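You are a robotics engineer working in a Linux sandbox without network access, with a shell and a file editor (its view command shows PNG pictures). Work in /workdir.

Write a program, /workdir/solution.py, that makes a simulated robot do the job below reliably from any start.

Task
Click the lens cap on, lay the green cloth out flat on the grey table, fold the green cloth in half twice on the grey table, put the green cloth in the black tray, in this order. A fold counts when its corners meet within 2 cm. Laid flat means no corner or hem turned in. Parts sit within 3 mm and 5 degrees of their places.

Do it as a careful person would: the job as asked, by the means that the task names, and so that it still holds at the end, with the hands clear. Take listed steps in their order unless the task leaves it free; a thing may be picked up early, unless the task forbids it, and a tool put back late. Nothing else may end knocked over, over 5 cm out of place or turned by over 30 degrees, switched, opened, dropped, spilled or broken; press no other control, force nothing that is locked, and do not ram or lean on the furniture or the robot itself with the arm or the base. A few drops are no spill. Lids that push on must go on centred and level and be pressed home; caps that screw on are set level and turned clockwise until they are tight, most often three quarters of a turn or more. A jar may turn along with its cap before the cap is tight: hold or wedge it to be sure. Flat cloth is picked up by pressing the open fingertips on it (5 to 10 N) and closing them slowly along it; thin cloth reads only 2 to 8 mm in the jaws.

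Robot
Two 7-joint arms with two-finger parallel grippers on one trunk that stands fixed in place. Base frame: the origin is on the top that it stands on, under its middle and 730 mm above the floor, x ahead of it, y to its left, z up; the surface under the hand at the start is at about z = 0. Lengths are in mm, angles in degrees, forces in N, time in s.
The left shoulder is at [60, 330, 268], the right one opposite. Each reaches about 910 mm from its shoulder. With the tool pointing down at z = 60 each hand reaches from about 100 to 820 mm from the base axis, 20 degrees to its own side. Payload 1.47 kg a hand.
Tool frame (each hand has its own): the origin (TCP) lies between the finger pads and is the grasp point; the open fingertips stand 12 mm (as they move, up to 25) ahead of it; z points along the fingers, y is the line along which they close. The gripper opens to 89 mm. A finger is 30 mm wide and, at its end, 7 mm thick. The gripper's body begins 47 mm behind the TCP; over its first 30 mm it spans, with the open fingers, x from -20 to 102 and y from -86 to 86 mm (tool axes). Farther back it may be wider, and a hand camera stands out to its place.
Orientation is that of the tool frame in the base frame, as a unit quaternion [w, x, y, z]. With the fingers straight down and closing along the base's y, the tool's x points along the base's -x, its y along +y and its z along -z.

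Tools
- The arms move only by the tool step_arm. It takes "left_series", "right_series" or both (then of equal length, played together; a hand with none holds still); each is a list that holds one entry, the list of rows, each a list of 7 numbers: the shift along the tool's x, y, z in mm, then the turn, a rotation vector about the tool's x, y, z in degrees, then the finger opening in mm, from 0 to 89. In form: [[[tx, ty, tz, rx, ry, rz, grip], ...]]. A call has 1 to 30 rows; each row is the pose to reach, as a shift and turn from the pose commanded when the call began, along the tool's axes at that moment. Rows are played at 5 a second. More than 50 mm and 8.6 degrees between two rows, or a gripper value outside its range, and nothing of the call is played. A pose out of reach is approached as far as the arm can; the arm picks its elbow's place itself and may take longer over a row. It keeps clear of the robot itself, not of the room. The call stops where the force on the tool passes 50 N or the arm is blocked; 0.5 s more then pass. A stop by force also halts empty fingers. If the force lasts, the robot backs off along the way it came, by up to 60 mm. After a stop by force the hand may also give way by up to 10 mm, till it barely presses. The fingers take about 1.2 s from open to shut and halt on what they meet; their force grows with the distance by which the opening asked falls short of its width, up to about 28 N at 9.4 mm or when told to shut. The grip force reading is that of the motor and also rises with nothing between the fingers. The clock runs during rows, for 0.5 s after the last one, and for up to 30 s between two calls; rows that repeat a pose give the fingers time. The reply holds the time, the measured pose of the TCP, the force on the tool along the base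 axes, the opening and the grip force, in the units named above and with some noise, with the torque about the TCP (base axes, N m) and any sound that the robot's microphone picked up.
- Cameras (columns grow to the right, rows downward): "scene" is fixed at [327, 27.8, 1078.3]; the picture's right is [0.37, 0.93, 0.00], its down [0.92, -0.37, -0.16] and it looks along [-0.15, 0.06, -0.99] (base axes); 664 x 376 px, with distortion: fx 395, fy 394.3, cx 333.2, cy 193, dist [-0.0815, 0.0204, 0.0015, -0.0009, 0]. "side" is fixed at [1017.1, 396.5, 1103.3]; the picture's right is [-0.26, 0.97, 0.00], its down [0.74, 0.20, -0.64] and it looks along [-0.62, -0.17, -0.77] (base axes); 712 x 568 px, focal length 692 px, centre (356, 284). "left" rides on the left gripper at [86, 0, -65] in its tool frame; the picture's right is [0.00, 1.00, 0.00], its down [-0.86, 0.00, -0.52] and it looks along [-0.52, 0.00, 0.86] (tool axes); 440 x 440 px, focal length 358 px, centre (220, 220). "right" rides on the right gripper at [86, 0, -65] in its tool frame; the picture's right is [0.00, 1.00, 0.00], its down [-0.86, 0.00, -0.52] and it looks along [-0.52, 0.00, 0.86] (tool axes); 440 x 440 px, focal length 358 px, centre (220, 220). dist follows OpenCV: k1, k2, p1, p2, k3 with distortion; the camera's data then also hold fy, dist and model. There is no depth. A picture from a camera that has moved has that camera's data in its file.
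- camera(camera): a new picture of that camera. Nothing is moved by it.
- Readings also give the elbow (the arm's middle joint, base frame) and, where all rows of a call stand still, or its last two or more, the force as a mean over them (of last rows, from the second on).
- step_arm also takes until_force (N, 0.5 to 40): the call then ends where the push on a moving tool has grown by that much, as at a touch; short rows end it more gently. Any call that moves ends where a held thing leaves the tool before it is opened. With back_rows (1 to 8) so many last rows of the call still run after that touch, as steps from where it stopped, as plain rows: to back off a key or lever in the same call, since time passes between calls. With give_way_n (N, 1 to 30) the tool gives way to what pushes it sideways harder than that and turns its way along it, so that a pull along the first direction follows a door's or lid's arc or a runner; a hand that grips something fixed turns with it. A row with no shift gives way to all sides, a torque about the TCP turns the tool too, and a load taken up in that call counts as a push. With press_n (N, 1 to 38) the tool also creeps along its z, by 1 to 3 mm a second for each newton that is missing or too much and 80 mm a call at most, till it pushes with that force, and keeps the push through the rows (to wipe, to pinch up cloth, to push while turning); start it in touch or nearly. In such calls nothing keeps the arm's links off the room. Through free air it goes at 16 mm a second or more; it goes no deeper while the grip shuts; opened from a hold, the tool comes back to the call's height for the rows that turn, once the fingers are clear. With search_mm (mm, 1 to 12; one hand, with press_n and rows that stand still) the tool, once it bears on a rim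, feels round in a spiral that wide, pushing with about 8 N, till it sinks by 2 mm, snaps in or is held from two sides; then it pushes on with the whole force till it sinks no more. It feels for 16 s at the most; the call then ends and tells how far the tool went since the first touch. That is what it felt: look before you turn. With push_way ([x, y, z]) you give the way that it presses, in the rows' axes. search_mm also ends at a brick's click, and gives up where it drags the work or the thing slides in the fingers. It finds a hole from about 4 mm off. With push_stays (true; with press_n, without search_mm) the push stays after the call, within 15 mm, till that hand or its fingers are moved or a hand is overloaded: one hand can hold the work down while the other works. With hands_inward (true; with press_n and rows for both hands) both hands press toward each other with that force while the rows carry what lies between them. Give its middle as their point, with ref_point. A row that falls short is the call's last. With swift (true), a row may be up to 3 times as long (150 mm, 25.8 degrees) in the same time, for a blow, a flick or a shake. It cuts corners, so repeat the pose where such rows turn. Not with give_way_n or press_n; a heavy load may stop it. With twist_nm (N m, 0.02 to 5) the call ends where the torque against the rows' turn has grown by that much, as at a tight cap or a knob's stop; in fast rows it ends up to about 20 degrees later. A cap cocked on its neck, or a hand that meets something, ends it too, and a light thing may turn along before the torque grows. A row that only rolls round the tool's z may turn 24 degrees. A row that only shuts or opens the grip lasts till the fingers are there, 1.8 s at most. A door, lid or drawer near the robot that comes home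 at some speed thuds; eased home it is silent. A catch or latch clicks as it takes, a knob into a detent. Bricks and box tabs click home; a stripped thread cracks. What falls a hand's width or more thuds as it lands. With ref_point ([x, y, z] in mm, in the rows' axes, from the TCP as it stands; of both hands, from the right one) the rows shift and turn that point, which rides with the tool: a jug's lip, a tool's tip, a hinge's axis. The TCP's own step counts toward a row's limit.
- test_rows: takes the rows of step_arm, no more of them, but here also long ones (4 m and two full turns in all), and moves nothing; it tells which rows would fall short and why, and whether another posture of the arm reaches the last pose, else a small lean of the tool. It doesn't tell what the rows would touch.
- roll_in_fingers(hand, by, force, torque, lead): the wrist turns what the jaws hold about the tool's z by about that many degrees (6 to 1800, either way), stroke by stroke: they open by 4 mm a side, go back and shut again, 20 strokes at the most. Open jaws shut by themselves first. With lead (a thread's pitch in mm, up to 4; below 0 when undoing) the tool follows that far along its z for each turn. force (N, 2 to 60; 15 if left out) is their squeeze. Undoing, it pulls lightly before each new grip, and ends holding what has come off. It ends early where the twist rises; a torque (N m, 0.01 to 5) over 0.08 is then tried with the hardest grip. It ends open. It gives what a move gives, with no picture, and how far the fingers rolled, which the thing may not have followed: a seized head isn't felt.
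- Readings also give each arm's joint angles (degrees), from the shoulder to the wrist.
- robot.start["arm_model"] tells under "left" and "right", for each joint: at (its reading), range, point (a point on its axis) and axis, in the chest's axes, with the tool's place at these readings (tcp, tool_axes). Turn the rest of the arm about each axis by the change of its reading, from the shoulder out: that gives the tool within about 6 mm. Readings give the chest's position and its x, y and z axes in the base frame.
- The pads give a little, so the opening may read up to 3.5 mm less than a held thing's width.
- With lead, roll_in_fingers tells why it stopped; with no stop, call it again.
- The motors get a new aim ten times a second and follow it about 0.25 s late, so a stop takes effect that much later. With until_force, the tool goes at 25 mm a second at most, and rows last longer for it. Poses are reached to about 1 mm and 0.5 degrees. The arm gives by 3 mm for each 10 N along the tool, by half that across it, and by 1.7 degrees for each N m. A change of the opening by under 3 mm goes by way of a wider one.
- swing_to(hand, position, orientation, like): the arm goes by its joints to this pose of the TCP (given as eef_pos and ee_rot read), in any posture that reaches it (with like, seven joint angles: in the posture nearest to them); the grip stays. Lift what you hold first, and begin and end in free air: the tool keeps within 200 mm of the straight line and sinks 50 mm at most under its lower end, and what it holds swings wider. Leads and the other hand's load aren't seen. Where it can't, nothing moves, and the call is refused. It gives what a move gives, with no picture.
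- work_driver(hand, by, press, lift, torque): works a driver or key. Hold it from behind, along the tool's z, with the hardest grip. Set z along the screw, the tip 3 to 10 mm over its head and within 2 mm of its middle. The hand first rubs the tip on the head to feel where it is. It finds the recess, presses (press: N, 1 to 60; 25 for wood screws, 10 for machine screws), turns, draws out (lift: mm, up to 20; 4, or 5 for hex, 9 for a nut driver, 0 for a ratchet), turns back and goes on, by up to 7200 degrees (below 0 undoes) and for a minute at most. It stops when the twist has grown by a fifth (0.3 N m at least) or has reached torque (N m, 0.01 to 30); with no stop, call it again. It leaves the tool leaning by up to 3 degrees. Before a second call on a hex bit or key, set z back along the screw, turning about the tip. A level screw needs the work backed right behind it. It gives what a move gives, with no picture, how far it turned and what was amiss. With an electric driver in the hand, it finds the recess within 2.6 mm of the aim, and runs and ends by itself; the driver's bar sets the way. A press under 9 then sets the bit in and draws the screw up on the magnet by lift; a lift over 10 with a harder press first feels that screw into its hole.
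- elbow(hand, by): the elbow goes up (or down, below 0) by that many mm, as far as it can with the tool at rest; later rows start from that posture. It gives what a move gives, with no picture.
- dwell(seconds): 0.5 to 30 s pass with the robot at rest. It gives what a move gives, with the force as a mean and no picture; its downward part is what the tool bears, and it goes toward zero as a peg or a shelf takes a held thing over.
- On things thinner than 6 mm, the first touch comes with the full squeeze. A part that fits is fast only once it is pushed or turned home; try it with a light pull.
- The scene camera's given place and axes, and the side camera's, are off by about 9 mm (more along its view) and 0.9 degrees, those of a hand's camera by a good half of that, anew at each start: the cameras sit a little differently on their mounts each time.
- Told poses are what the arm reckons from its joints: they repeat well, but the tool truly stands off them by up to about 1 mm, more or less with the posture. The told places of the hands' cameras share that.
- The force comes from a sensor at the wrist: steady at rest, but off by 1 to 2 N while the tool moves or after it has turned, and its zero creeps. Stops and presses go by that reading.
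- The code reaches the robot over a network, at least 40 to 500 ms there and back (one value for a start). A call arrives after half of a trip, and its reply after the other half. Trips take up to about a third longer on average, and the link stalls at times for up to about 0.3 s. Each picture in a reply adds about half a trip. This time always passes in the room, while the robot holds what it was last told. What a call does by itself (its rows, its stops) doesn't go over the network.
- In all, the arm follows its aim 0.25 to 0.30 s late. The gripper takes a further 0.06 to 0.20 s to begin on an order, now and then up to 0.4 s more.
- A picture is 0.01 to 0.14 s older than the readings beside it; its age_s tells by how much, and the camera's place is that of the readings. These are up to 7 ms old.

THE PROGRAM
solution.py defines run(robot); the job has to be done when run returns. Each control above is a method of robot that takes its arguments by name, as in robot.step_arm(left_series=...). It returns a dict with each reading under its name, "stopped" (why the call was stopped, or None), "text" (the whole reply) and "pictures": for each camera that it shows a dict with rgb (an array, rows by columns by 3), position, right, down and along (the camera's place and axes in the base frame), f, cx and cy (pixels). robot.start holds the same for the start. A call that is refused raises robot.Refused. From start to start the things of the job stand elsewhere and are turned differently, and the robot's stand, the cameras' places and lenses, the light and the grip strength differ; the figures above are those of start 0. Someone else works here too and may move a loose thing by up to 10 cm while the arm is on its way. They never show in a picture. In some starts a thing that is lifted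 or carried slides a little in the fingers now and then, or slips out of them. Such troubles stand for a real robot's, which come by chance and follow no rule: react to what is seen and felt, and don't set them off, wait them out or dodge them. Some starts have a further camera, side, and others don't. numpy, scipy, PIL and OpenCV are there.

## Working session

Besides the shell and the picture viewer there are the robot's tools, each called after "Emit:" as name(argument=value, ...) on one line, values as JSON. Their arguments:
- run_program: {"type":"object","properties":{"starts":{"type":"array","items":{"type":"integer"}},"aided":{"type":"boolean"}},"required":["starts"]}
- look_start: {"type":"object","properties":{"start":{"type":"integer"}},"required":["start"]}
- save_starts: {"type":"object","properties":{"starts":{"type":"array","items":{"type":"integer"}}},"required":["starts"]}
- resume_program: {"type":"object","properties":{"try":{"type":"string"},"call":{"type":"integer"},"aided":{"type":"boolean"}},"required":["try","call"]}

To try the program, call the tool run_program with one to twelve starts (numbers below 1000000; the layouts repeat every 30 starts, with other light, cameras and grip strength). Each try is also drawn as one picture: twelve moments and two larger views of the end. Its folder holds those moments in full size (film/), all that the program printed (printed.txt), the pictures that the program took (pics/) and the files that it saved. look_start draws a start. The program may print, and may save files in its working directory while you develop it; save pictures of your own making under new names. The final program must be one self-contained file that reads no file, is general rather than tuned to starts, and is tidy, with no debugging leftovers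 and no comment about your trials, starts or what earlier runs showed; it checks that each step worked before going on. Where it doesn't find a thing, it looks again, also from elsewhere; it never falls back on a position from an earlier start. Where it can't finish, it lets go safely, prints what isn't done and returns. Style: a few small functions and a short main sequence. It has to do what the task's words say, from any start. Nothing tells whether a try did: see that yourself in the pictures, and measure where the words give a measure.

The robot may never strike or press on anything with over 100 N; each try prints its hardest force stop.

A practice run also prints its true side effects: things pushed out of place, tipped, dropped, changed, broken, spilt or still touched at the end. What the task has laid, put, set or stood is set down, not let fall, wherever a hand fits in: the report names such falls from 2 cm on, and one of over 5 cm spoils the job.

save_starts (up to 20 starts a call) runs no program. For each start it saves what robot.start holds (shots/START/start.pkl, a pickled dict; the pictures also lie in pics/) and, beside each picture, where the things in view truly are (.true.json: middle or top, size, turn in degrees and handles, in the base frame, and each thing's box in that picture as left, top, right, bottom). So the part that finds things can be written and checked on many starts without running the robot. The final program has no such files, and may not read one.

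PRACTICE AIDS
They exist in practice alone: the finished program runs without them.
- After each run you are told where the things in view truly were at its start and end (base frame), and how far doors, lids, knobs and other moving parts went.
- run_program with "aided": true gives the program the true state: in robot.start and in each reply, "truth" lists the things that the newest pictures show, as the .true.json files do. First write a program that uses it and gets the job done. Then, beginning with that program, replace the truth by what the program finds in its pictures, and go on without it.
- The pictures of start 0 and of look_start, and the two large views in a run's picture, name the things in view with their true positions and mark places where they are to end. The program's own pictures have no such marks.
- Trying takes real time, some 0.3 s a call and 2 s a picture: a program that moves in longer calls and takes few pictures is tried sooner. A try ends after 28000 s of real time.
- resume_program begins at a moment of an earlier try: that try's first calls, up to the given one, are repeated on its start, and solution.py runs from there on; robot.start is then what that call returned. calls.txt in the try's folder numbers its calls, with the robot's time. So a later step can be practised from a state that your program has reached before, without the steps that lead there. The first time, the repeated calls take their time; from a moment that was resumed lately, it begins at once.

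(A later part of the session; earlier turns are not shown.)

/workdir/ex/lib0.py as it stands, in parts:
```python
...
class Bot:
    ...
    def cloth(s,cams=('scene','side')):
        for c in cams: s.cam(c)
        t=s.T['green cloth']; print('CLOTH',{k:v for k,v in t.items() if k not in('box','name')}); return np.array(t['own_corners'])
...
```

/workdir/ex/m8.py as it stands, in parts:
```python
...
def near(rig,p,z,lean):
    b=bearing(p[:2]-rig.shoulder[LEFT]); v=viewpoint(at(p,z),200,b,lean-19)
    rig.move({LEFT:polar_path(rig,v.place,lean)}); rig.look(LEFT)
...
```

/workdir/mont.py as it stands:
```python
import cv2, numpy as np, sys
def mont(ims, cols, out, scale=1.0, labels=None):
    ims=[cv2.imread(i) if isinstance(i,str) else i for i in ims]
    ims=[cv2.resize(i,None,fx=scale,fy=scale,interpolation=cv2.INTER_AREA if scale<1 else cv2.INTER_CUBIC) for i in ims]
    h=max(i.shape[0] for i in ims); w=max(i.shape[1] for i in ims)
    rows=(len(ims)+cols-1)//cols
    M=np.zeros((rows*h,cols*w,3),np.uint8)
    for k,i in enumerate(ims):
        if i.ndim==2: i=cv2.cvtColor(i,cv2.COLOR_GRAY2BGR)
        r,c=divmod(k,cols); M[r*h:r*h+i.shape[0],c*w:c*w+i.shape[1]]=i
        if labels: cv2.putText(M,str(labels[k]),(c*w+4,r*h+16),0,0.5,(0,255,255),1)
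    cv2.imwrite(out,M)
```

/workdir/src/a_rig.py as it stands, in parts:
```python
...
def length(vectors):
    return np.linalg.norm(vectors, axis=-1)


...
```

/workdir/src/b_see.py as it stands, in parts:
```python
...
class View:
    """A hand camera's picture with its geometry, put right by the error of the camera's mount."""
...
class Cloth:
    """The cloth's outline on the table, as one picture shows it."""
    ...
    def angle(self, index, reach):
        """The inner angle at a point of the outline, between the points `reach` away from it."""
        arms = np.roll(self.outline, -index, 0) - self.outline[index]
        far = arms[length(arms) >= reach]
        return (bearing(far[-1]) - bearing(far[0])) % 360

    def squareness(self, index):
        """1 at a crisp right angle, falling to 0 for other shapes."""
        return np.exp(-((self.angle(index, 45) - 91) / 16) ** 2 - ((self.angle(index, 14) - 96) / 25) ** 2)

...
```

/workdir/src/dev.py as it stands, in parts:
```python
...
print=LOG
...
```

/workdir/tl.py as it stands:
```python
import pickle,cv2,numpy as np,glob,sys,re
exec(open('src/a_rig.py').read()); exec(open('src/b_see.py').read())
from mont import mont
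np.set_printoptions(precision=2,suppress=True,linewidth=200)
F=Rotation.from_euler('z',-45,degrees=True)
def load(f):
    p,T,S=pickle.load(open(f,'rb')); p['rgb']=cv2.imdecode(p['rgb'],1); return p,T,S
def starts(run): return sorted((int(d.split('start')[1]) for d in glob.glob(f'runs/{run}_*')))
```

```bash
cd /workdir; cat > t5.py <<'E'
from tl import *
R=[]
for f in sorted(glob.glob('runs/012_*/p*_left.pkl')+glob.glob('runs/006_*/p*_left.pkl')):
    try: p,T,S=load(f)
    except Exception as e: print(f,e); continue
    c=Cloth(View(p,F,np.zeros(6)),(40,-410),(740,180))
    own=F.apply(T['green cloth']['own_corners'])
    core=ndimage.binary_erosion(c.mask,iterations=4).astype(np.float32)
    g=np.nan_to_num(np.log(c.image[...,1]+5))
    sm=lambda a,s: ndimage.gaussian_filter(a*core,s)/(ndimage.gaussian_filter(core,s)+1e-6)
    rough=sm(np.hypot(*np.gradient(sm(g,2))),22)
    for b in c.bends:
        q=c.squareness(b)
        if q>0.1:
            x,y=(c.outline[b]-c.origin).astype(int)
            R.append((length(own[:,:2]-c.outline[b]).min()<20,q,rough[y,x]*1000,c.spread,c.angle(b,45),c.angle(b,14),c.angle(b,8),c.angle(b,80)))
R=np.array(R); print(len(R))
for lo,hi in((0,.4),(.4,.65),(.65,2)):
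  for t in (1,0):
    r=R[(R[:,0]==t)&(R[:,3]>lo)&(R[:,3]<=hi)]; print(lo,t,len(r)); print(np.percentile(r[:,[1,2,4,5,6,7]],[10,25,50,75,90],axis=0).T)
E
python3 t5.py; grep -B1 -A1 "press_n" runs/012_start9/log.txt | cut -c1-150 | sed -n 1,40p
```

```text
350
0 1 53
[[  0.16   0.37   0.6    0.88   0.98]
 [  3.44   5.56  10.94  24.14  29.68]
 [ 76.15  87.55  91.25  98.48 103.34]
 [ 90.77  94.09 104.04 110.22 114.53]
 [ 96.91 104.04 112.62 119.74 125.35]
 [ 68.88  74.99  87.43 103.25 119.26]]
0 0 54
[[  0.18   0.32   0.59   0.77   0.89]
 [  7.84  12.08  17.2   26.14  36.13]
 [ 81.73  86.11  93.15  99.21 108.17]
 [ 88.42  94.46 106.1  110.69 118.01]
 [104.1  111.53 119.74 125.36 139.4 ]
 [ 54.41  61.58  69.53  82.95  99.36]]
0.4 1 33
[[  0.32   0.54   0.71   0.86   0.94]
 [  4.86   5.35  12.11  21.66  49.23]
 [ 90.24  93.58  96.3   98.81 107.91]
 [ 88.06  97.68 102.68 109.43 113.88]
 [ 98.83 104.04 110.05 116.57 127.08]
 [ 69.65  90.64  93.52  96.07 101.61]]
0.4 0 33
[[  0.12   0.25   0.48   0.68   0.86]
 [  9.13  19.55  29.17  42.35  52.57]
 [ 82.41  90.    95.07  98.87 105.58]
 [ 81.33  98.91 110.03 117.52 126.37]
 [ 85.85 110.05 117.68 125.54 137.18]
 [ 72.72  75.57  89.28  97.24 106.78]]
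0.65 1 119
[[  0.31   0.56   0.8    0.92   0.96]
 [  3.61   4.92   7.07  13.36  17.07]
 [ 92.49  93.78  96.32  99.05 103.82]
 [ 93.82  97.32 101.86 106.26 114.89]
 [ 96.91 103.43 109.44 117.68 125.54]
 [ 90.71  92.15  94.29  96.13 101.42]]
0.65 0 58
[[  0.23   0.4    0.72   0.92   0.97]
 [  6.07  10.13  16.48  27.75  37.41]
 [ 88.76  91.27  95.14 100.12 104.31]
 [ 94.02  98.13 102.22 112.98 118.51]
 [101.54 104.04 112.06 123.57 133.36]
 [ 88.59  90.89  93.56  99.07 101.39]]
6 [19s t=12.9] left [426.2, -154.9, 40.0] F [0.4, 0.6, -0.2] gap 50.6 0.6 q [16, 5, 5, 148, -1, 27, -23] 
7 [29s t=14.3] left [427.1, -155.6, 34.4] F [1.4, 1.8, 5.7] gap 50.9 2.7 q [16, 6, 5, 148, -2, 26, -22] {'press_n': 7}
8 [60s t=17.4] left [427.0, -157.3, 40.6] F [1.5, 0.8, 10.7] gap 12.8 27.7 q [16, 5, 5, 148, -2, 27, -22] {'press_n': 7}
9 [76s t=19.3] left [426.3, -154.4, 69.7] F [1.0, 0.9, -1.2] gap 8.0 27.9 q [16, 0, 5, 147, 0, 33, -24] 
--
22 [266s t=50.4] right [247.9, -170.0, 30.0] F [0.7, 0.6, 6.6] gap 50.6 1.5 q [18, 22, 39, 132, -26, 33, 126] 
23 [277s t=51.6] left [412.6, -184.1, 24.3] F [-0.2, 1.4, 9.0] gap 50.6 1.3 q [24, 10, 1, 144, 0, 25, -24] {'press_n': 7}
23 [277s t=51.6] right [247.3, -169.4, 30.0] F [0.9, 0.3, 6.7] gap 50.6 1.7 q [18, 22, 39, 132, -26, 32, 126] {'press_n': 7}
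24 [328s t=56.3] left [409.1, -184.1, 26.1] F [0.3, 1.2, 8.4] gap 2.9 25.9 q [24, 10, 2, 144, 0, 25, -24] {'press_n': 7}
24 [328s t=56.3] right [252.4, -169.6, 38.2] F [1.8, 2.1, 7.5] gap 10.9 26.0 q [18, 21, 40, 132, -25, 33, 126] {'press_n': 7}
25 [345s t=57.6] left [407.9, -181.9, 56.9] F [-0.3, -0.7, -0.8] gap 2.9 26.4 q [24, 4, 2, 144, 0, 31, -24] 
--
34 [489s t=78.3] right [336.7, -18.7, 29.3] F [0.9, 0.0, 4.8] gap 50.6 1.4 q [39, 44, 38, 98, -35, 49, 129] 
35 [497s t=79.5] left [507.8, 6.0, 25.1] F [-1.4, 0.5, 8.0] gap 50.9 1.3 q [8, -5, -15, 164, -4, 21, -40] {'press_n': 7}
35 [497s t=79.5] right [337.6, -19.0, 28.8] F [0.8, 0.2, 5.4] gap 50.6 1.3 q [39, 44, 38, 98, -35, 48, 129] {'press_n': 7}
36 [519s t=82.0] left [501.8, 4.3, 27.4] F [0.2, 0.6, 6.7] gap 6.1 5.2 q [8, -6, -15, 165, -5, 21, -39] {'press_n': 7}
36 [519s t=82.0] right [345.1, -16.5, 35.1] F [-0.3, -0.7, 11.4] gap 11.2 27.2 q [39, 45, 38, 96, -34, 50, 128] {'press_n': 7}
37 [532s t=83.3] left [499.8, 5.8, 59.9] F [-0.8, -0.5, -0.7] gap 5.1 3.1 q [7, -15, -14, 165, -7, 30, -37] 
--
46 [673s t=105.3] right [334.7, 14.2, 30.1] F [0.3, -0.4, 5.2] gap 50.6 1.1 q [46, 45, 35, 94, -32, 50, 128] 
47 [683s t=106.5] left [516.0, 44.8, 27.2] F [0.2, -0.6, 5.6] gap 50.6 1.1 q [4, -9, -20, 167, -8, 21, -44] {'press_n': 7}
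47 [683s t=106.5] right [335.3, 14.6, 29.6] F [0.4, -0.6, 6.5] gap 50.9 1.8 q [46, 45, 34, 94, -32, 50, 128] {'press_n': 7}
48 [707s t=108.6] left [504.9, 41.9, 30.9] F [0.7, 0.3, 9.5] gap 7.0 18.7 q [4, -11, -19, 169, -9, 22, -41] {'press_n': 7}
48 [707s t=108.6] right [347.2, 17.1, 33.2] F [-0.3, -1.1, 10.4] gap 14.7 26.8 q [46, 47, 34, 91, -31, 51, 127] {'press_n': 7}
49 [732s t=111.2] left [502.5, 43.2, 60.8] F [0.0, -0.1, 0.1] gap 6.4 16.2 q [3, -20, -17, 168, -11, 32, -39] 
--
58  >> stopped in row 4 (right hand): the force on the tool passed its limit at 50 N (the readings are from after the stop); the commanded pose is now
59 [858s t=136.5] left [519.0, -30.1, 63.6] F [-0.3, -0.4, -0.1] gap 49.9 0.0 q [12, -8, -16, 157, -5, 32, -57] {'press_n': 7}
59 [858s t=136.5] right [315.9, 14.1, 74.6] F [-0.5, 0.8, 6.1] gap 50.6 1.4 q [46, 37, 34, 98, -25, 53, 148] {'press_n': 7}
60 [865s t=138.4] left [497.3, -25.4, 61.8] F [-0.7, -0.4, 0.0] gap 0.0 22.6 q [12, -11, -14, 160, -6, 31, -54] {'press_n': 7}
60 [865s t=138.4] right [336.4, 8.8, 71.4] F [-0.2, 0.1, 0.1] gap 0.0 22.5 q [47, 40, 33, 94, -25, 54, 146] {'press_n': 7}
61 [868s t=140.5] left [497.0, -24.8, 97.0] F [-0.6, 0.0, 0.0] gap 0.0 22.0 q [12, -18, -13, 159, -7, 40, -53] 
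--
68  >> stopped in row 4 (right hand): the force on the tool passed its limit at 50 N (the readings are from after the stop); the commanded pose is now
69 [887s t=154.8] left [520.0, -32.1, 49.7] F [-0.2, -0.2, -0.4] gap 49.6 0.1 q [14, -5, -17, 157, -3, 28, -61] {'press_n': 7}
69 [887s t=154.8] right [324.8, 26.3, 66.8] F [0.4, -2.5, 7.3] gap 49.9 1.0 q [46, 41, 36, 95, -28, 53, 153] {'press_n': 7}
70 [893s t=156.7] left [498.7, -26.0, 50.0] F [-0.6, -0.4, -0.1] gap 0.0 23.0 q [14, -9, -16, 161, -5, 28, -58] {'press_n': 7}
70 [893s t=156.7] right [345.9, 20.2, 60.3] F [0.3, 0.2, -0.1] gap 0.0 22.8 q [47, 44, 34, 91, -29, 54, 152] {'press_n': 7}
71 [899s t=158.7] left [498.7, -25.8, 83.9] F [-0.9, -0.5, -0.2] gap 0.0 22.9 q [13, -16, -15, 160, -7, 36, -56] 
--
```

```bash
cd /workdir; mkdir -p old; cp -r src old/src1
cat > src/a_rig.py <<'E'
"""Cap the lens, then spread the green cloth, fold it twice and put it in the tray.

The tray takes up the part of the table that both hands reach, so it is slid aside for the
work on the cloth and slid back at the end. Everything is seen with the left hand's camera.

Places are in the table frame: the base frame turned about z until x runs along the table's
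long edge, toward the end with the tray. Lengths are in mm, angles in degrees.
"""
from collections import namedtuple

import cv2
import numpy as np
from scipy import ndimage, optimize
from scipy.spatial.transform import Rotation

LEFT, RIGHT = HANDS = ("left", "right")
SIDE = {LEFT: 1, RIGHT: -1}
OPEN, SHUT = 89.0, 0.0
TIP = 24.5                                      # shut fingertips ahead of the TCP
CAMERA_PLACE = np.array([86.0, 0.0, -65.0])     # in the tool frame
OVERHEAD = 600.0                                # height of the camera for an overview
REACH = 705.0                                   # from the shoulder, with the tool upright
CLOTH = 312.0                                   # side of the square cloth
PINCH = 50.0                                    # opening with which cloth is pinched up
TRAY, TRAY_HEIGHT, TRAY_FLOOR = np.array([274.0, 234.0]), 30.0, 4.0
CAP_PROFILE = ((26.5, 0), (27.5, 2), (27.5, 14), (26.5, 16))        # (radius, height)
LENS_PROFILE = ((26, 0), (28, 20), (28, 45), (26, 60))
LENS_RADIUS = 28.0
RING_RADIUS, RING_HEIGHT = 27.2, 46.0           # the bright ring round the lens
SEAT = 52.0                                     # height of the cap's rim when it is home

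Pose = namedtuple("Pose", "place turn grip", defaults=(None, None, None))


class Setback(Exception):
    """A step did not work out."""


def require(condition, otherwise):
    if not condition:
        raise Setback(otherwise)


# ---------------------------------------------------------------- geometry

def unit(angle):
    return np.array([np.cos(np.radians(angle)), np.sin(np.radians(angle))])


def axes(angle):
    return np.array([unit(angle), unit(angle + 90)])


def bearing(vector):
    return np.degrees(np.arctan2(vector[1], vector[0]))


def length(vectors):
    return np.linalg.norm(vectors, axis=-1)


def wrap(angle, period=360.0):
    return (angle + period / 2) % period - period / 2


def at(point, height):
    return np.array([point[0], point[1], height], float)


def grid(low, high, height=0.0, pitch=1.0):
    """Points of a level plane, as an array indexed [y, x]."""
    x, y = np.meshgrid(np.arange(low[0], high[0], pitch), np.arange(low[1], high[1], pitch))
    return np.stack([x, y, np.full(x.shape, height)], -1)


def circle(radius, angles):
    return np.c_[radius * unit(angles).T, np.zeros(len(angles))]


def outside(offsets, size, yaw=0.0):
    """How far offsets from a rectangle's middle lie outside it; below zero within it."""
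    beyond = abs(offsets @ axes(yaw).T) - np.divide(size, 2)
    return length(np.maximum(beyond, 0)) + np.minimum(beyond.max(-1), 0)


def aim(heading, lean=0.0):
    """Tool pointing down, its camera on the side `heading`, the fingers swung that way by `lean`."""
    return Rotation.from_euler("ZYX", [heading, -lean, 180], degrees=True)


def viewpoint(target, distance, heading, slant=0.0):
    """The pose that shows `target` clear of the fingers, the line of sight swung by `slant` to `heading`."""
    turn = aim(heading, 19 + slant)
    return Pose(target - aim(heading, slant).apply([0, 0, distance]) - turn.apply(CAMERA_PLACE), turn)


# ---------------------------------------------------------------- the robot

class Rig:
    """The robot and its newest readings, in the table frame."""

    def __init__(self, robot):
        self.robot = robot
        self.state = dict(robot.start)
        self.grip = {hand: min(OPEN, self.gap(hand)) for hand in HANDS}
        self.camera_error = np.zeros(6)         # shift and turn of the camera on its mount
        self.use_frame(0.0)

    def use_frame(self, yaw):
        self.frame = Rotation.from_euler("z", -yaw, degrees=True)
        self.ahead = wrap(-yaw)
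        self.shoulder = {hand: self.frame.apply([60, SIDE[hand] * 330, 0])[:2] for hand in HANDS}
        self.rest = Pose(at(self.shoulder[RIGHT] + 330 * unit(self.ahead), 300), aim(self.ahead))

    def call(self, tool, **arguments):
        try:
            reply = getattr(self.robot, tool)(**arguments)
        except self.robot.Refused as refusal:
            raise Setback(f"{tool} was refused: {refusal}") from refusal
        self.state.update(reply)
        return reply

    def place(self, hand):
        return self.frame.apply(self.state[hand + "_eef_pos"])

    def turn(self, hand):
        return self.frame * Rotation.from_quat(np.roll(self.state[hand + "_ee_rot"], -1))

    def gap(self, hand):
        return self.state[hand + "_finger_gap"]

    def holds(self, hand):
        return self.gap(hand) > (0.6 if self.grip[hand] == SHUT else self.grip[hand] + 8)

    def facing(self, point):
        return bearing(point[:2] - self.shoulder[LEFT])

    def look(self):
        return View(self.call("camera", camera=LEFT)["pictures"][LEFT], self.frame, self.camera_error)

    def series(self, waypoints):
        """The rows for waypoints, each of which gives a Pose by hand."""
        series = {}
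        for hand in waypoints[0]:
            place, back = self.place(hand), self.turn(hand).inv()
            series[hand + "_series"] = [[
                np.r_[back.apply(pose.place - place), (back * pose.turn).as_rotvec(degrees=True),
                      np.clip(pose.grip, SHUT, OPEN)].tolist() for pose in (poses[hand] for poses in waypoints)]]
        return series

    def sample(self, waypoints, step, least):
        """Cut the ways between waypoints into steps. What a Pose leaves out stays as it was."""
        last = {hand: Pose(self.place(hand), self.turn(hand), self.grip[hand]) for hand in waypoints[0]}
        for poses in waypoints:
            goal = {hand: Pose(*(old if new is None else new for old, new in zip(last[hand], poses[hand])))
                    for hand in poses}
            shift = {hand: goal[hand].place - last[hand].place for hand in poses}
            spin = {hand: (last[hand].turn.inv() * goal[hand].turn).as_rotvec() for hand in poses}
            count = np.ceil(max(max(least, length(shift[hand]) / step, np.degrees(length(spin[hand])) / 7.8)
                                for hand in poses))
            for t in np.arange(1, count + 1) / count:
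                yield {hand: Pose(last[hand].place + t * shift[hand],
                                  last[hand].turn * Rotation.from_rotvec(t * spin[hand]),
                                  (1 - t) * last[hand].grip + t * goal[hand].grip) for hand in poses}
            last = goal

    def move(self, *waypoints, step=45.0, least=1, **options):
        """Take the hands through the waypoints together; tells whether they arrived."""
        while True:
            steps = list(self.sample(waypoints, step, least))
            steps, waypoints, step, least = steps[:30], steps[30:], 49.0, 1
            stopped = self.call("step_arm", **self.series(steps), **options)["stopped"]
            self.grip.update({hand: pose.grip for hand, pose in steps[-1].items()})
            if stopped or not waypoints:
                return not stopped and all(length(self.place(hand) - pose.place) < 8
                                           for hand, pose in steps[-1].items())

    def go(self, hand, *poses, **options):
        return self.move(*({hand: pose} for pose in poses), **options)

    def can_go(self, hand, *poses):
        return "fall short" not in self.call("test_rows", **self.series([{hand: pose} for pose in poses]))["text"]

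    def rise(self, height=130.0, hands=HANDS):
        low = {hand: Pose(at(self.place(hand), height)) for hand in hands if self.place(hand)[2] < height - 5}
        if low:
            self.move(low)

    def swing(self, hand, pose):
        """Go to a pose in free air by the joints, ending elbow up with the wrist mid-range."""
        back = self.frame.inv()
        facing = wrap(bearing(pose.place[:2] - self.shoulder[hand]) - self.ahead)
        self.call("swing_to", hand=hand, position=back.apply(pose.place).tolist(),
                  orientation=np.roll((back * pose.turn).as_quat(), 1).tolist(),
                  like=[float(-SIDE[hand] * facing), -20.0, 0.0, 120.0, 0.0, 80.0, 0.0])


E
cat > src/b_see.py <<'E'
# ---------------------------------------------------------------- pictures

class View:
    """A picture with its geometry, put right by the error of the camera's mount."""

    def __init__(self, picture, frame, error):
        self.picture = picture
        self.rgb = np.asarray(picture["rgb"], np.float32)
        told = frame.apply([picture[key] for key in ("right", "down", "along")])
        self.place = frame.apply(picture["position"]) + error[:3] @ told
        self.axes = Rotation.from_rotvec(error[3:], degrees=True).as_matrix() @ told

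    def project(self, points):
        local = (points - self.place) @ self.axes.T
        centre = np.array([self.picture["cx"], self.picture["cy"]]) - 0.5
        return centre + self.picture["f"] * local[..., :2] / np.maximum(local[..., 2:], 1.0)

    def colours(self, points):
        """The colours seen at a 2-d array of points; NaN outside the picture."""
        pixels = self.project(points).astype(np.float32)
        return cv2.remap(self.rgb, pixels[..., 0], pixels[..., 1], cv2.INTER_LINEAR, borderValue=(np.nan,) * 3)

    def shades(self, points):
        """Log brightness at a 2-d array of points; NaN where the cloth hides them."""
        rgb = self.colours(points)
        return np.where(is_green(rgb), np.nan, np.log(rgb.mean(-1) + 15))


def is_green(rgb):
    red, green, blue = np.moveaxis(rgb, -1, 0)
    return (green > 1.3 * red + 3) & (green > 1.2 * blue + 3)


def largest_outline(mask):
    outlines, _ = cv2.findContours(mask.astype(np.uint8), cv2.RETR_EXTERNAL, cv2.CHAIN_APPROX_NONE)
    return max(outlines, key=cv2.contourArea)[:, 0] if outlines else None


def round_things(view, seeds, contrast, profile, near, free=2):
    """Feet of the upright round things whose silhouettes match blobs of `seeds`, best match first.

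    With three `free` coordinates only the silhouette's upper part is used, as fingers may hide the rest.
    """
    shell = np.concatenate([circle(radius, np.arange(0, 360, 4)) + (0, 0, z) for radius, z in profile])
    ways = unit(np.arange(-200, 21, 10) if free == 3 else np.arange(0, 360, 15))
    area = cv2.contourArea(cv2.convexHull(view.project(near + shell).astype(np.float32)))
    labels, _ = ndimage.label(seeds, np.ones((3, 3)))
    matches = []
    for label in 1 + np.flatnonzero(np.bincount(labels.ravel())[1:] > 0.2 * area):
        blob = labels == label
        mask = ndimage.binary_dilation(blob, iterations=3) & (contrast > 0.35 * np.median(contrast[blob]))
        extent = (np.argwhere(mask)[:, ::-1] @ ways).max(0) + 0.3
        fit = optimize.least_squares(lambda p: (view.project(np.r_[p, near[free:]] + shell) @ ways).max(0) - extent,
                                     near[:free], loss="soft_l1", f_scale=0.7)
        matches.append((np.median(abs(fit.fun)), *fit.x, *near[free:]))
    return [np.array(foot) for misfit, *foot in sorted(matches) if misfit < 0.9 + 0.02 * area ** 0.5]


def find_cap(view, near, within, free=2):
    """The middle of the red cap's lower rim; None if it is not that near."""
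    red, green, blue = np.moveaxis(cv2.GaussianBlur(view.rgb, (0, 0), 0.7), -1, 0)
    excess = red - np.maximum(green, blue)
    seeds = (excess > 0.42 * red + 5) & (green < 1.3 * blue + 12)
    caps = round_things(view, seeds, excess, CAP_PROFILE, near, free)
    return next((cap for cap in caps if length(cap - near) < within), None)


def find_lens(view, room):
    """The foot of the dark lens, from overhead; None if it is not in view."""
    grey = view.rgb.mean(-1)
    darkness = 0.8 - cv2.GaussianBlur(grey, (0, 0), 0.7) / (cv2.medianBlur(grey.astype(np.uint8), 85) + 1.0)
    seeds = ndimage.binary_closing(darkness > 0.25, iterations=2)
    feet = round_things(view, seeds, darkness, LENS_PROFILE, at(view.place, 0))
    return next((foot for foot in feet if room.margin(foot) > 0 and room.off_tray(foot[:2]) > 0), None)


def find_ring(view, near, within):
    """The middle of the bright ring round the lens, from close by; None if it is not that near."""
    arc = circle(RING_RADIUS, bearing(view.place[:2] - near[:2]) + np.linspace(-72, 72, 49))

    def contrast(middles, gap):
        shade = [view.shades(np.reshape(middles, (-1, 1, 3)) + arc + (0, 0, z)) for z in (-gap, -1, 1, gap)]
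        return np.nan_to_num(np.minimum(shade[1] - shade[0], shade[2] - shade[3])).mean(1)

    middles = grid(near[:2] - within, near[:2] + within, RING_HEIGHT).reshape(-1, 3)
    middle = middles[np.argmax(contrast(middles, 3.5))]
    for size in (3.0, 1.0):
        middle = optimize.minimize(lambda p: -contrast(p, 2.0)[0], middle, method="Nelder-Mead",
                                   options={"initial_simplex": middle + size * np.eye(4, 3), "xatol": 0.02}).x
    return middle if contrast(middle, 3.0)[0] > 0.4 and abs(middle[2] - RING_HEIGHT) < 14 else None


def find_tray(view, near):
    """(x, y, yaw) of the dark rectangle of the tray's rim."""
    ends = np.array([(1, 1), (-1, 1), (-1, -1), (1, -1)])
    rim = np.concatenate([np.linspace(a, b, 20)[2:-2] for a, b in zip(ends, np.roll(ends, -1, 0))])

    def contrast(middles, yaw, band):
        out, within = (view.shades(middles[:, None] + (rim * TRAY / 2 + step * np.trunc(rim)) @ axes(yaw) @ np.eye(2, 3))
                       for step in (band, -band))
        return np.clip(np.nan_to_num(out - within), -0.3, 1.2).mean(1)

    middles = grid(near[:2] - 200, near[:2] + 200, TRAY_HEIGHT, 10).reshape(-1, 3)
    yaws = np.arange(-90, 90, 6)
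    scores = np.array([contrast(middles, yaw, 12) for yaw in yaws])
    row, column = np.unravel_index(scores.argmax(), scores.shape)
    tray = at(middles[column], yaws[row])
    for band in (7, 3):
        fit = optimize.minimize(lambda p: -contrast(at(p, TRAY_HEIGHT)[None], p[2], band)[0], tray,
                                method="Nelder-Mead", options={"initial_simplex": tray + band / 2 * np.eye(4, 3)})
        tray = fit.x
    LOG('tray', tray.round(1), round(-fit.fun, 2))
    require(fit.fun < -0.2, "the tray is not in sight")
    return tray


def find_table(views, middle):
    """(yaw, y of the edge, x of the end) of the table's corner, which is greyer than the floor."""
    points = grid(middle - 340, middle + 340, 0, 4)
    rgb = np.array([view.colours(points) for view in views])
    tint = np.log(rgb + 5) @ (-0.5, 1, -0.5)
    usable = (rgb.mean(-1) > 0.45 * np.nanmedian(rgb)) & (abs(tint) < 0.2) & (length(points[..., :2] - middle) < 340)
    places = np.broadcast_to(points[..., :2], usable.shape + (2,))[usable] - middle
    tint = np.clip(tint[usable] - np.percentile(tint[usable], 30), 0, 0.06)
    angles, steps = np.arange(0, 360, 0.5), []
    for angle in angles:
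        bins = ((places @ unit(angle) + 340) / 2).astype(int)
        profile = np.bincount(bins, tint, 340) / (np.bincount(bins, None, 340) + 20)
        steps.append(ndimage.gaussian_filter1d(profile, 2, order=1))
    best, offsets = np.max(steps, 1), 2 * np.argmax(steps, 1) - 339 + middle @ unit(angles)
    end = np.argmax(np.minimum(best, np.roll(best, 180)) + 0.5 * (best + np.roll(best, 180)))
    return angles[end], -offsets[end - 180], offsets[end]


class Cloth:
    """The cloth's outline on the table, as one overview shows it."""

    def __init__(self, view, height=2.0):
        self.origin = np.round(view.place[:2]) - 380
        image = view.colours(grid(self.origin, self.origin + 760, height))
        self.image = image  # DEV
        mask = ndimage.binary_opening(is_green(cv2.GaussianBlur(image, (0, 0), 0.8)))
        pixels = largest_outline(ndimage.binary_closing(mask, iterations=2))
        require(pixels is not None and cv2.contourArea(pixels) > 4000, "the cloth is not in sight")
        if cv2.contourArea(pixels, oriented=True) < 0:
            pixels = pixels[::-1].copy()
        self.mask = cv2.fillPoly(np.zeros(mask.shape, np.float32), [pixels], 1.0)
        self.outline = pixels + self.origin         # runs anticlockwise
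        self.middle = np.argwhere(self.mask).mean(0)[::-1] + self.origin
        self.spread = self.mask.sum() / CLOTH ** 2
        roughness = self.roughness(np.nan_to_num(np.log(image[..., 1] + 5)))
        bends = {int(np.argmin(length(pixels - bend))) for bend in cv2.approxPolyDP(pixels, 4, True)[:, 0]}
        # For each bend of the outline: how much it looks like one of the cloth's own corners, 0 to 1.
        self.bends = {k: self.squareness(k) / (1 + (roughness[pixels[k, 1], pixels[k, 0]] / 0.022) ** 2)
                      for k in bends}

    def roughness(self, shade):
        """How much the shading varies round each point, as it does over creases."""
        core = ndimage.binary_erosion(self.mask, iterations=4).astype(np.float32)

        def blur(values, sigma):
            return cv2.GaussianBlur(values * core, (0, 0), sigma) / (cv2.GaussianBlur(core, (0, 0), sigma) + 1e-6)

        return blur(np.hypot(*np.gradient(blur(shade, 2))), 22)

    def squareness(self, index):
        """1 where the outline makes a crisp right angle, falling to 0 for other shapes."""
        arms, misfit = np.roll(self.outline, -index, 0) - self.outline[index], 0.0
        for reach, usual, tolerance in ((14, 100, 24), (45, 94, 16), (70, 93, 35)):
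            far = arms[length(arms) >= min(reach, length(arms).max())]
            misfit += (((bearing(far[-1]) - bearing(far[0])) % 360 - usual) / tolerance) ** 2
        return np.exp(-misfit)

    def cover(self, points):
        return ndimage.map_coordinates(self.mask, np.moveaxis(points - self.origin, -1, 0)[::-1], order=1)

    def stretch(self, first, last):
        """The outline from one index on to another."""
        return np.roll(self.outline, -first, 0)[:(last - first) % len(self.outline) + 1]

    def quadrangle(self):
        """Corners of the four straight sides that fit the outline best, anticlockwise."""
        corners = cv2.boxPoints(cv2.minAreaRect(self.outline.astype(np.float32))).astype(float)
        for _ in range(3):
            sides = np.roll(corners, -1, 0) - corners
            offsets = self.outline[:, None] - corners
            share = (offsets * sides).sum(-1) / length(sides) ** 2
            nearest = np.argmin(length(offsets - np.clip(share, 0, 1)[..., None] * sides), 1)
            lines = []
            for k in range(4):
                points = self.outline[(nearest == k) & (abs(share[:, k] - 0.5) < 0.46)]
                if len(points) < 10:
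                    return corners
                dx, dy, x, y = cv2.fitLine(points.astype(np.float32), cv2.DIST_HUBER, 0, 0.01, 0.01).ravel()
                lines.append([dy, -dx, dx * y - dy * x])
            meets = np.cross(np.roll(lines, 1, 0), lines)
            if abs(meets[:, 2]).min() < 0.5:
                return corners
            corners = meets[:, :2] / meets[:, 2:]
        return corners

    def is_rectangle(self, short, long, slack):
        """Whether the outline is a rectangle with sides in those ranges, to within `slack`."""
        corners = self.quadrangle()
        sides = np.sort(length(np.roll(corners, -1, 0) - corners))
        cut_off = length(self.outline[:, None] - corners).min(0).max()
        stray = max(abs(cv2.pointPolygonTest(corners.astype(np.float32), point.tolist(), True))
                    for point in self.outline)
        LOG('rect', sides.round().astype(int).tolist(), round(cut_off), round(stray))
        return (short[0] < sides[0] and sides[1] < short[1] and long[0] < sides[2] and sides[3] < long[1]
                and max(cut_off, stray) < slack)

    def side_middles(self, way):
        """The middles of the two sides that face along and against `way`."""
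        corners = self.quadrangle()
        middles = (corners + np.roll(corners, -1, 0)) / 2
        across = middles - np.roll(middles, 2, 0)
        k = np.argmax(across @ unit(way) / length(across))
        return middles[k], middles[k - 2]


E
rm src/b_things.py
cat > src/c_room.py <<'E'
# ---------------------------------------------------------------- the table and what stands on it

class Room:
    """What is known of the table and the things on it."""

    def __init__(self, edge, end, tray):
        self.edge, self.end = edge, end     # y of the long edge, x of the end
        self.tray = tray
        self.tray_home = None
        self.lens = None

    def margin(self, points):
        """How far points lie inside the table's edge and end."""
        return np.minimum(points[..., 1] - self.edge, self.end - points[..., 0])

    def off_tray(self, points):
        return outside(points - self.tray[:2], TRAY, self.tray[2])

    def off_lens(self, middles, size, yaw=0.0):
        """How far rectangles with those middles keep off the lens."""
        return outside(self.lens[:2] - middles, size, yaw) - LENS_RADIUS

    def free_patch(self, width, depth=CLOTH):
        """The middle of a patch of that size that keeps clear of the lens, the tray and the edges."""
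        middles = grid((self.end - 400, self.edge), (self.end, self.edge + 300), 0, 3)[..., :2].reshape(-1, 2)
        clear = np.min([self.margin(middles + (width / 2, -depth / 2)),
                        (self.off_lens(middles, (width, depth + 40)) - 10) / 2,
                        middles[:, 0] - width / 2 - (self.tray[0] + TRAY[0] / 2) - 15], 0)
        handy = length(middles - (self.end - 200, self.edge + depth / 2))
        return middles[np.argmax(np.minimum(clear, 10) - 0.02 * handy)]


def search(rig, find, what):
    """Look down from one place after another in front of the left arm, until `find` sees something."""
    for turn, radius in ((0, 300), (-45, 300), (35, 300), (-20, 430), (-75, 300), (10, 250)):
        heading = rig.ahead + turn
        rig.swing(LEFT, viewpoint(at(rig.shoulder[LEFT] + radius * unit(heading), 0), OVERHEAD, heading, -8))
        try:
            found = find(rig.look())
        except Setback:
            continue
        if found is not None:
            return found
    raise Setback(f"{what} is nowhere to be seen")


def mount_error(views):
    """The error of the camera's mount, from where views from one place, turned differently, see the cloth."""
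    seen = np.ravel([Cloth(view).middle for view in views])
    terms = np.vstack([np.c_[np.eye(2), -view.axes[:2, :2].T] for view in views])
    solution = np.linalg.lstsq(terms, seen, rcond=None)[0]
    LOG('mount', solution.round(1), (terms @ solution - seen).round(1))
    require(abs(terms @ solution - seen).max() < 4, "the views of the cloth don't agree")
    right, down = solution[2:] / 2          # half is put down to a shift, half to a turn
    return np.r_[right, down, 0, np.degrees([down, -right, 0]) / OVERHEAD]


def explore(rig):
    """Find the cloth, the corner of the table beside it and the tray."""
    rig.use_frame(0.0)
    rig.camera_error = np.zeros(6)
    rig.swing(RIGHT, rig.rest)
    middle = search(rig, Cloth, "the cloth").middle
    views = []
    for turn in (55, -15, -80):
        rig.go(LEFT, viewpoint(at(middle, 0), OVERHEAD, rig.facing(middle) + turn))
        views.append(rig.look())
    rig.camera_error = mount_error(views)
    yaw, edge, end = find_table([View(view.picture, rig.frame, rig.camera_error) for view in views], middle)
    LOG('table', yaw, round(edge), round(end))
    rig.use_frame(yaw)
    view = View(views[1].picture, rig.frame, rig.camera_error)
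    room = Room(edge, end, find_tray(view, view.place))
    require(min(room.margin(np.array([room.tray[:2], *rig.shoulder.values()]))) > 0, "the table's edges are unclear")
    return room


def overview(rig, room, x=None):
    """Look down on the strip along the table's edge, with the right hand out of the way."""
    rig.rise()
    above = viewpoint(np.array([room.end - 280 if x is None else x, room.edge + 160, 0]), OVERHEAD, -90)
    rig.move({LEFT: above._replace(grip=OPEN), RIGHT: rig.rest})
    view = rig.look()
    cap = find_cap(view, at(room.lens, SEAT), 150)
    if cap is not None:
        room.lens = cap
    return view


def slide_tray(rig, room, route):
    """Take the tray by its near wall and slide it through the places (x, y, yaw) of the route."""
    def on_wall(tray, height=36.0):
        return Pose(at(tray[:2] + (-30, -TRAY[1] / 2 + 1) @ axes(tray[2]), height), aim(tray[2]))

    require(rig.go(RIGHT, on_wall(room.tray, 130)._replace(grip=30), on_wall(room.tray, 62))
            and rig.go(RIGHT, on_wall(room.tray), until_force=8), "the fingers don't get down to the tray's wall")
    rig.go(RIGHT, Pose(grip=SHUT))
    require(rig.holds(RIGHT), "the fingers missed the tray's wall")
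    rig.go(RIGHT, *map(on_wall, route), step=25)
    rig.go(RIGHT, Pose(grip=24))
    room.tray = find_tray(overview(rig, room, max(route[-1][0], 300)), route[-1])
    require(length(room.tray[:2] - route[-1][:2]) < 20 and abs(room.tray[2] - route[-1][2]) < 8,
            "the tray didn't come along")


def tray_lane(room):
    """The y along which the tray passes the lens."""
    return np.clip(room.lens[1] - TRAY[1] / 2 - LENS_RADIUS - 20, room.edge + 40, room.edge + 90)


def park_tray(rig, room):
    x, _, yaw = room.tray = find_tray(overview(rig, room), room.tray)
    if room.tray_home is None:
        room.tray_home = room.tray
    lane = tray_lane(room)
    slide_tray(rig, room, np.array([(x, lane, yaw / 2), (x - 60, lane, 0), (room.end - 535, lane, 0)]))


def return_tray(rig, room):
    room.tray = find_tray(overview(rig, room, max(room.tray[0], 300)), room.tray)
    (x, _, yaw), lane = room.tray_home, tray_lane(room)
    slide_tray(rig, room, np.array([(x - 60, lane, 0), (x, lane, yaw / 2), room.tray_home]))


E
cat > tl.py <<'E'
import pickle,cv2,numpy as np,glob,sys,re
def LOG(*a): pass
for f in ('a_rig','b_see','c_room'): exec(open(f'src/{f}.py').read())
from mont import mont
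np.set_printoptions(precision=2,suppress=True,linewidth=200)
F=Rotation.from_euler('z',-45,degrees=True)
def load(f):
    p,T,S=pickle.load(open(f,'rb')); p['rgb']=cv2.imdecode(p['rgb'],1); return p,T,S
def starts(run): return sorted((int(d.split('start')[1]) for d in glob.glob(f'runs/{run}_*')))
E
cat > t2.py <<'E'
from tl import *
import tl
tl.LOG=lambda *a: print('  ',*a) if a[0]=='mount' else None
for s in starts('013'):
    L=[load(f'runs/013_start{s}/p{n:03d}_left.pkl') for n in (4,6,8)]; V=[View(p,F,np.zeros(6)) for p,_,_ in L]; T=L[-1][1]
    try: e=mount_error(V)
    except Setback: e=np.zeros(6)
    V=[View(p,F,e) for p,_,_ in L]
    mid=np.array([483.,-150]); tr=T.get('black tray'); tt=at(F.apply(tr['centre']),tr['yaw']-45); room=Room(-325,655,tt)
    lens=F.apply(T['camera lens']['centre'])[:2]; cap=F.apply(T['lens cap']['centre'])[:2]
    f=lambda x,y: None if x is None else (x[:len(y)]-y).round().astype(int).tolist()
    n=[View(load(f'runs/013_start{s}/p{n:03d}_left.pkl')[0],F,e) for n in (11,13)]
    print(s,'tray',*[f(find_tray(v,mid),tt) for v in V],'lens',*[f(find_lens(v,room),lens) for v in V],'cap',*[f(find_cap(v,at(v.place,0),600),cap) for v in V],'near',f(find_ring(n[0],lens,25),at(lens,46)),f(find_cap(n[1],at(cap,0),40),cap),f(find_cap(n[1],at(cap,0),40,3),at(cap,0)))
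E
time python3 t2.py
```

```text
   mount [ 511.3 -144.2    3.8    4.9] [ 0.1 -0.6  0.3 -0.1 -0.4  0.6]
0 tray [-2, 1, -1] [0, 0, 0] [-1, 0, -1] lens [1, -1] [2, -2] [1, -3] cap [-1, 1] [1, 1] [-1, 0] near [-1, 0, 0] [-3, 1] [-3, 1, 0]
   mount [ 509.2 -149.     4.6    0.8] [-0.1 -0.1  0.  -0.1  0.1  0.1]
2 tray [-1, 1, 0] [-20, 1, 0] [-1, 1, 0] lens [3, -5] [3, -5] [3, -5] cap [-1, 0] [0, 0] [-1, -1] near [1, 4, -4] [-1, 2] [-6, 5, -7]
   mount [ 504.1 -152.    -7.1   -3.5] [ 0.2 -0.   0.   0.1 -0.2 -0.1]
3 tray [-1, -1, 0] [-1, 0, 0] [-1, -1, 0] lens [3, 0] [4, 0] [4, 0] cap [-1, -1] [0, 1] [0, 0] near [0, 1, 1] [-2, 0] [-1, 0, 2]
   mount [ 501.3 -158.6    1.9   -4. ] [ 0.3  0.1 -0.   0.2 -0.2 -0.3]
4 tray [-1, 1, 0] [-1, 1, -1] [-1, 1, -1] lens None None None cap [0, 2] [0, 2] [0, 2] near [1, 0, 4] [-1, 4] [1, 0, 6]
   mount [ 499.  -147.     6.2   -0.6] [ 0.2 -0.1  0.1  0.1 -0.2 -0. ]
6 tray [-19, 18, -89] [0, -1, 0] [0, -2, 1] lens None [-322, -400] None cap [2, 0] [2, 0] [2, 0] near [1, -2, 1] [1, -1] [2, -1, 3]
   mount [ 487.7 -146.9    6.4   -1.8] [-0.1  0.1 -0.1 -0.   0.2 -0.1]
11 tray [0, -1, 0] [0, 0, 0] [0, -1, 0] lens [-6, -8] [-666, -382] [-7, -9] cap [-1, -2] [0, -2] [-1, -2] near [3, -2, -1] [2, -1] [0, 1, -4]
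   mount [ 503.2 -170.5   -0.4   -3. ] [ 0.2 -0.   0.1  0.1 -0.2 -0.1]
13 tray [3, -1, 0] [4, -1, 0] [4, -1, 0] lens [4, -6] [4, -6] [4, -6] cap [-3, -10] [-2, -10] [-3, -10] near [-1, 12, -8] None [-14, -1, -11]
   mount [ 508.6 -139.4   -0.3   -1.9] [ 0.   0.1 -0.1  0.   0.  -0.2]
14 tray [-1, -1, 0] [-1, 0, 0] [-1, -1, 0] lens None [-507, -514] [0, -13] cap [1, 1] [2, 1] [1, 1] near [0, 1, 0] [1, 1] [1, 4, -4]
   mount [ 501.1 -158.6   -0.8   -2.5] [ 0.2 -0.6  0.4  0.  -0.6  0.6]
15 tray [1, 0, 0] [3, -1, 1] [1, -1, 1] lens None [8, -5] [7, -6] cap [0, 1] [3, 1] [1, 0] near [1, 1, -1] [0, 1] [-2, 1, -2]
   mount [ 508.  -141.3   -5.1   -3.5] [ 0.2 -0.1  0.1  0.1 -0.3 -0. ]
18 tray [-24, 15, -91] [-24, 16, -91] [-23, 15, -91] lens [5, -2] [4, -2] [5, -2] cap [4, 1] [4, 1] [4, 1] near [-1, 2, 0] [0, 2] [0, 3, -1]
   mount [ 511.2 -146.1    2.9   -4.4] [ 0.3 -1.2  0.7 -0.1 -1.1  1.3]
25 tray [-3, -3, 1] [2, -6, 1] [-5, 3, 3] lens [4, -8] [10, -11] [6, -10] cap [-7, -9] [-1, -9] [-6, -11] near [-3, 2, 2] None [-13, 0, -10]
   mount [ 498.2 -151.7   -3.1    0.8] [ 0.  -0.1  0.   0.  -0.1  0.1]
28 tray [-1, 0, 0] [-1, 1, 1] [-1, 1, 0] lens [-4, -7] [-4, -7] [-4, -7] cap [1, -1] [0, -1] [0, -1] near [1, -1, 0] [-2, 1] [-1, 4, -4]
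real	0m27.892s
user	0m27.491s
sys	0m1.470s
```

```bash
cd /workdir; cat > t3.py <<'E'
from tl import *
ims=[]
for s in starts('013'):
    for n in (4,8):
        p,T,S=load(f'runs/013_start{s}/p{n:03d}_left.pkl'); v=View(p,F,np.zeros(6))
        x,y=v.project(F.apply(T['camera lens']['centre'])).astype(int)
        grey=v.rgb.mean(-1); r=cv2.GaussianBlur(grey,(0,0),0.7)/(cv2.medianBlur(grey.astype(np.uint8),85)+1.)
        col=np.zeros(grey.shape+(3,),np.uint8); col[r<0.7]=(255,0,0); col[r<0.55]=(0,255,0); col[r<0.45]=(0,255,255); col[r<0.35]=(0,0,255)
        c=lambda a: np.pad(a,((40,40),(40,40),(0,0)))[y:y+80,x:x+80]
        ims+= [c(p['rgb'][...,::-1]).copy(),c(col).copy()]
mont(ims,8,'v/a.png',2)
E
python3 t3.py
```

```text
(no output)
```

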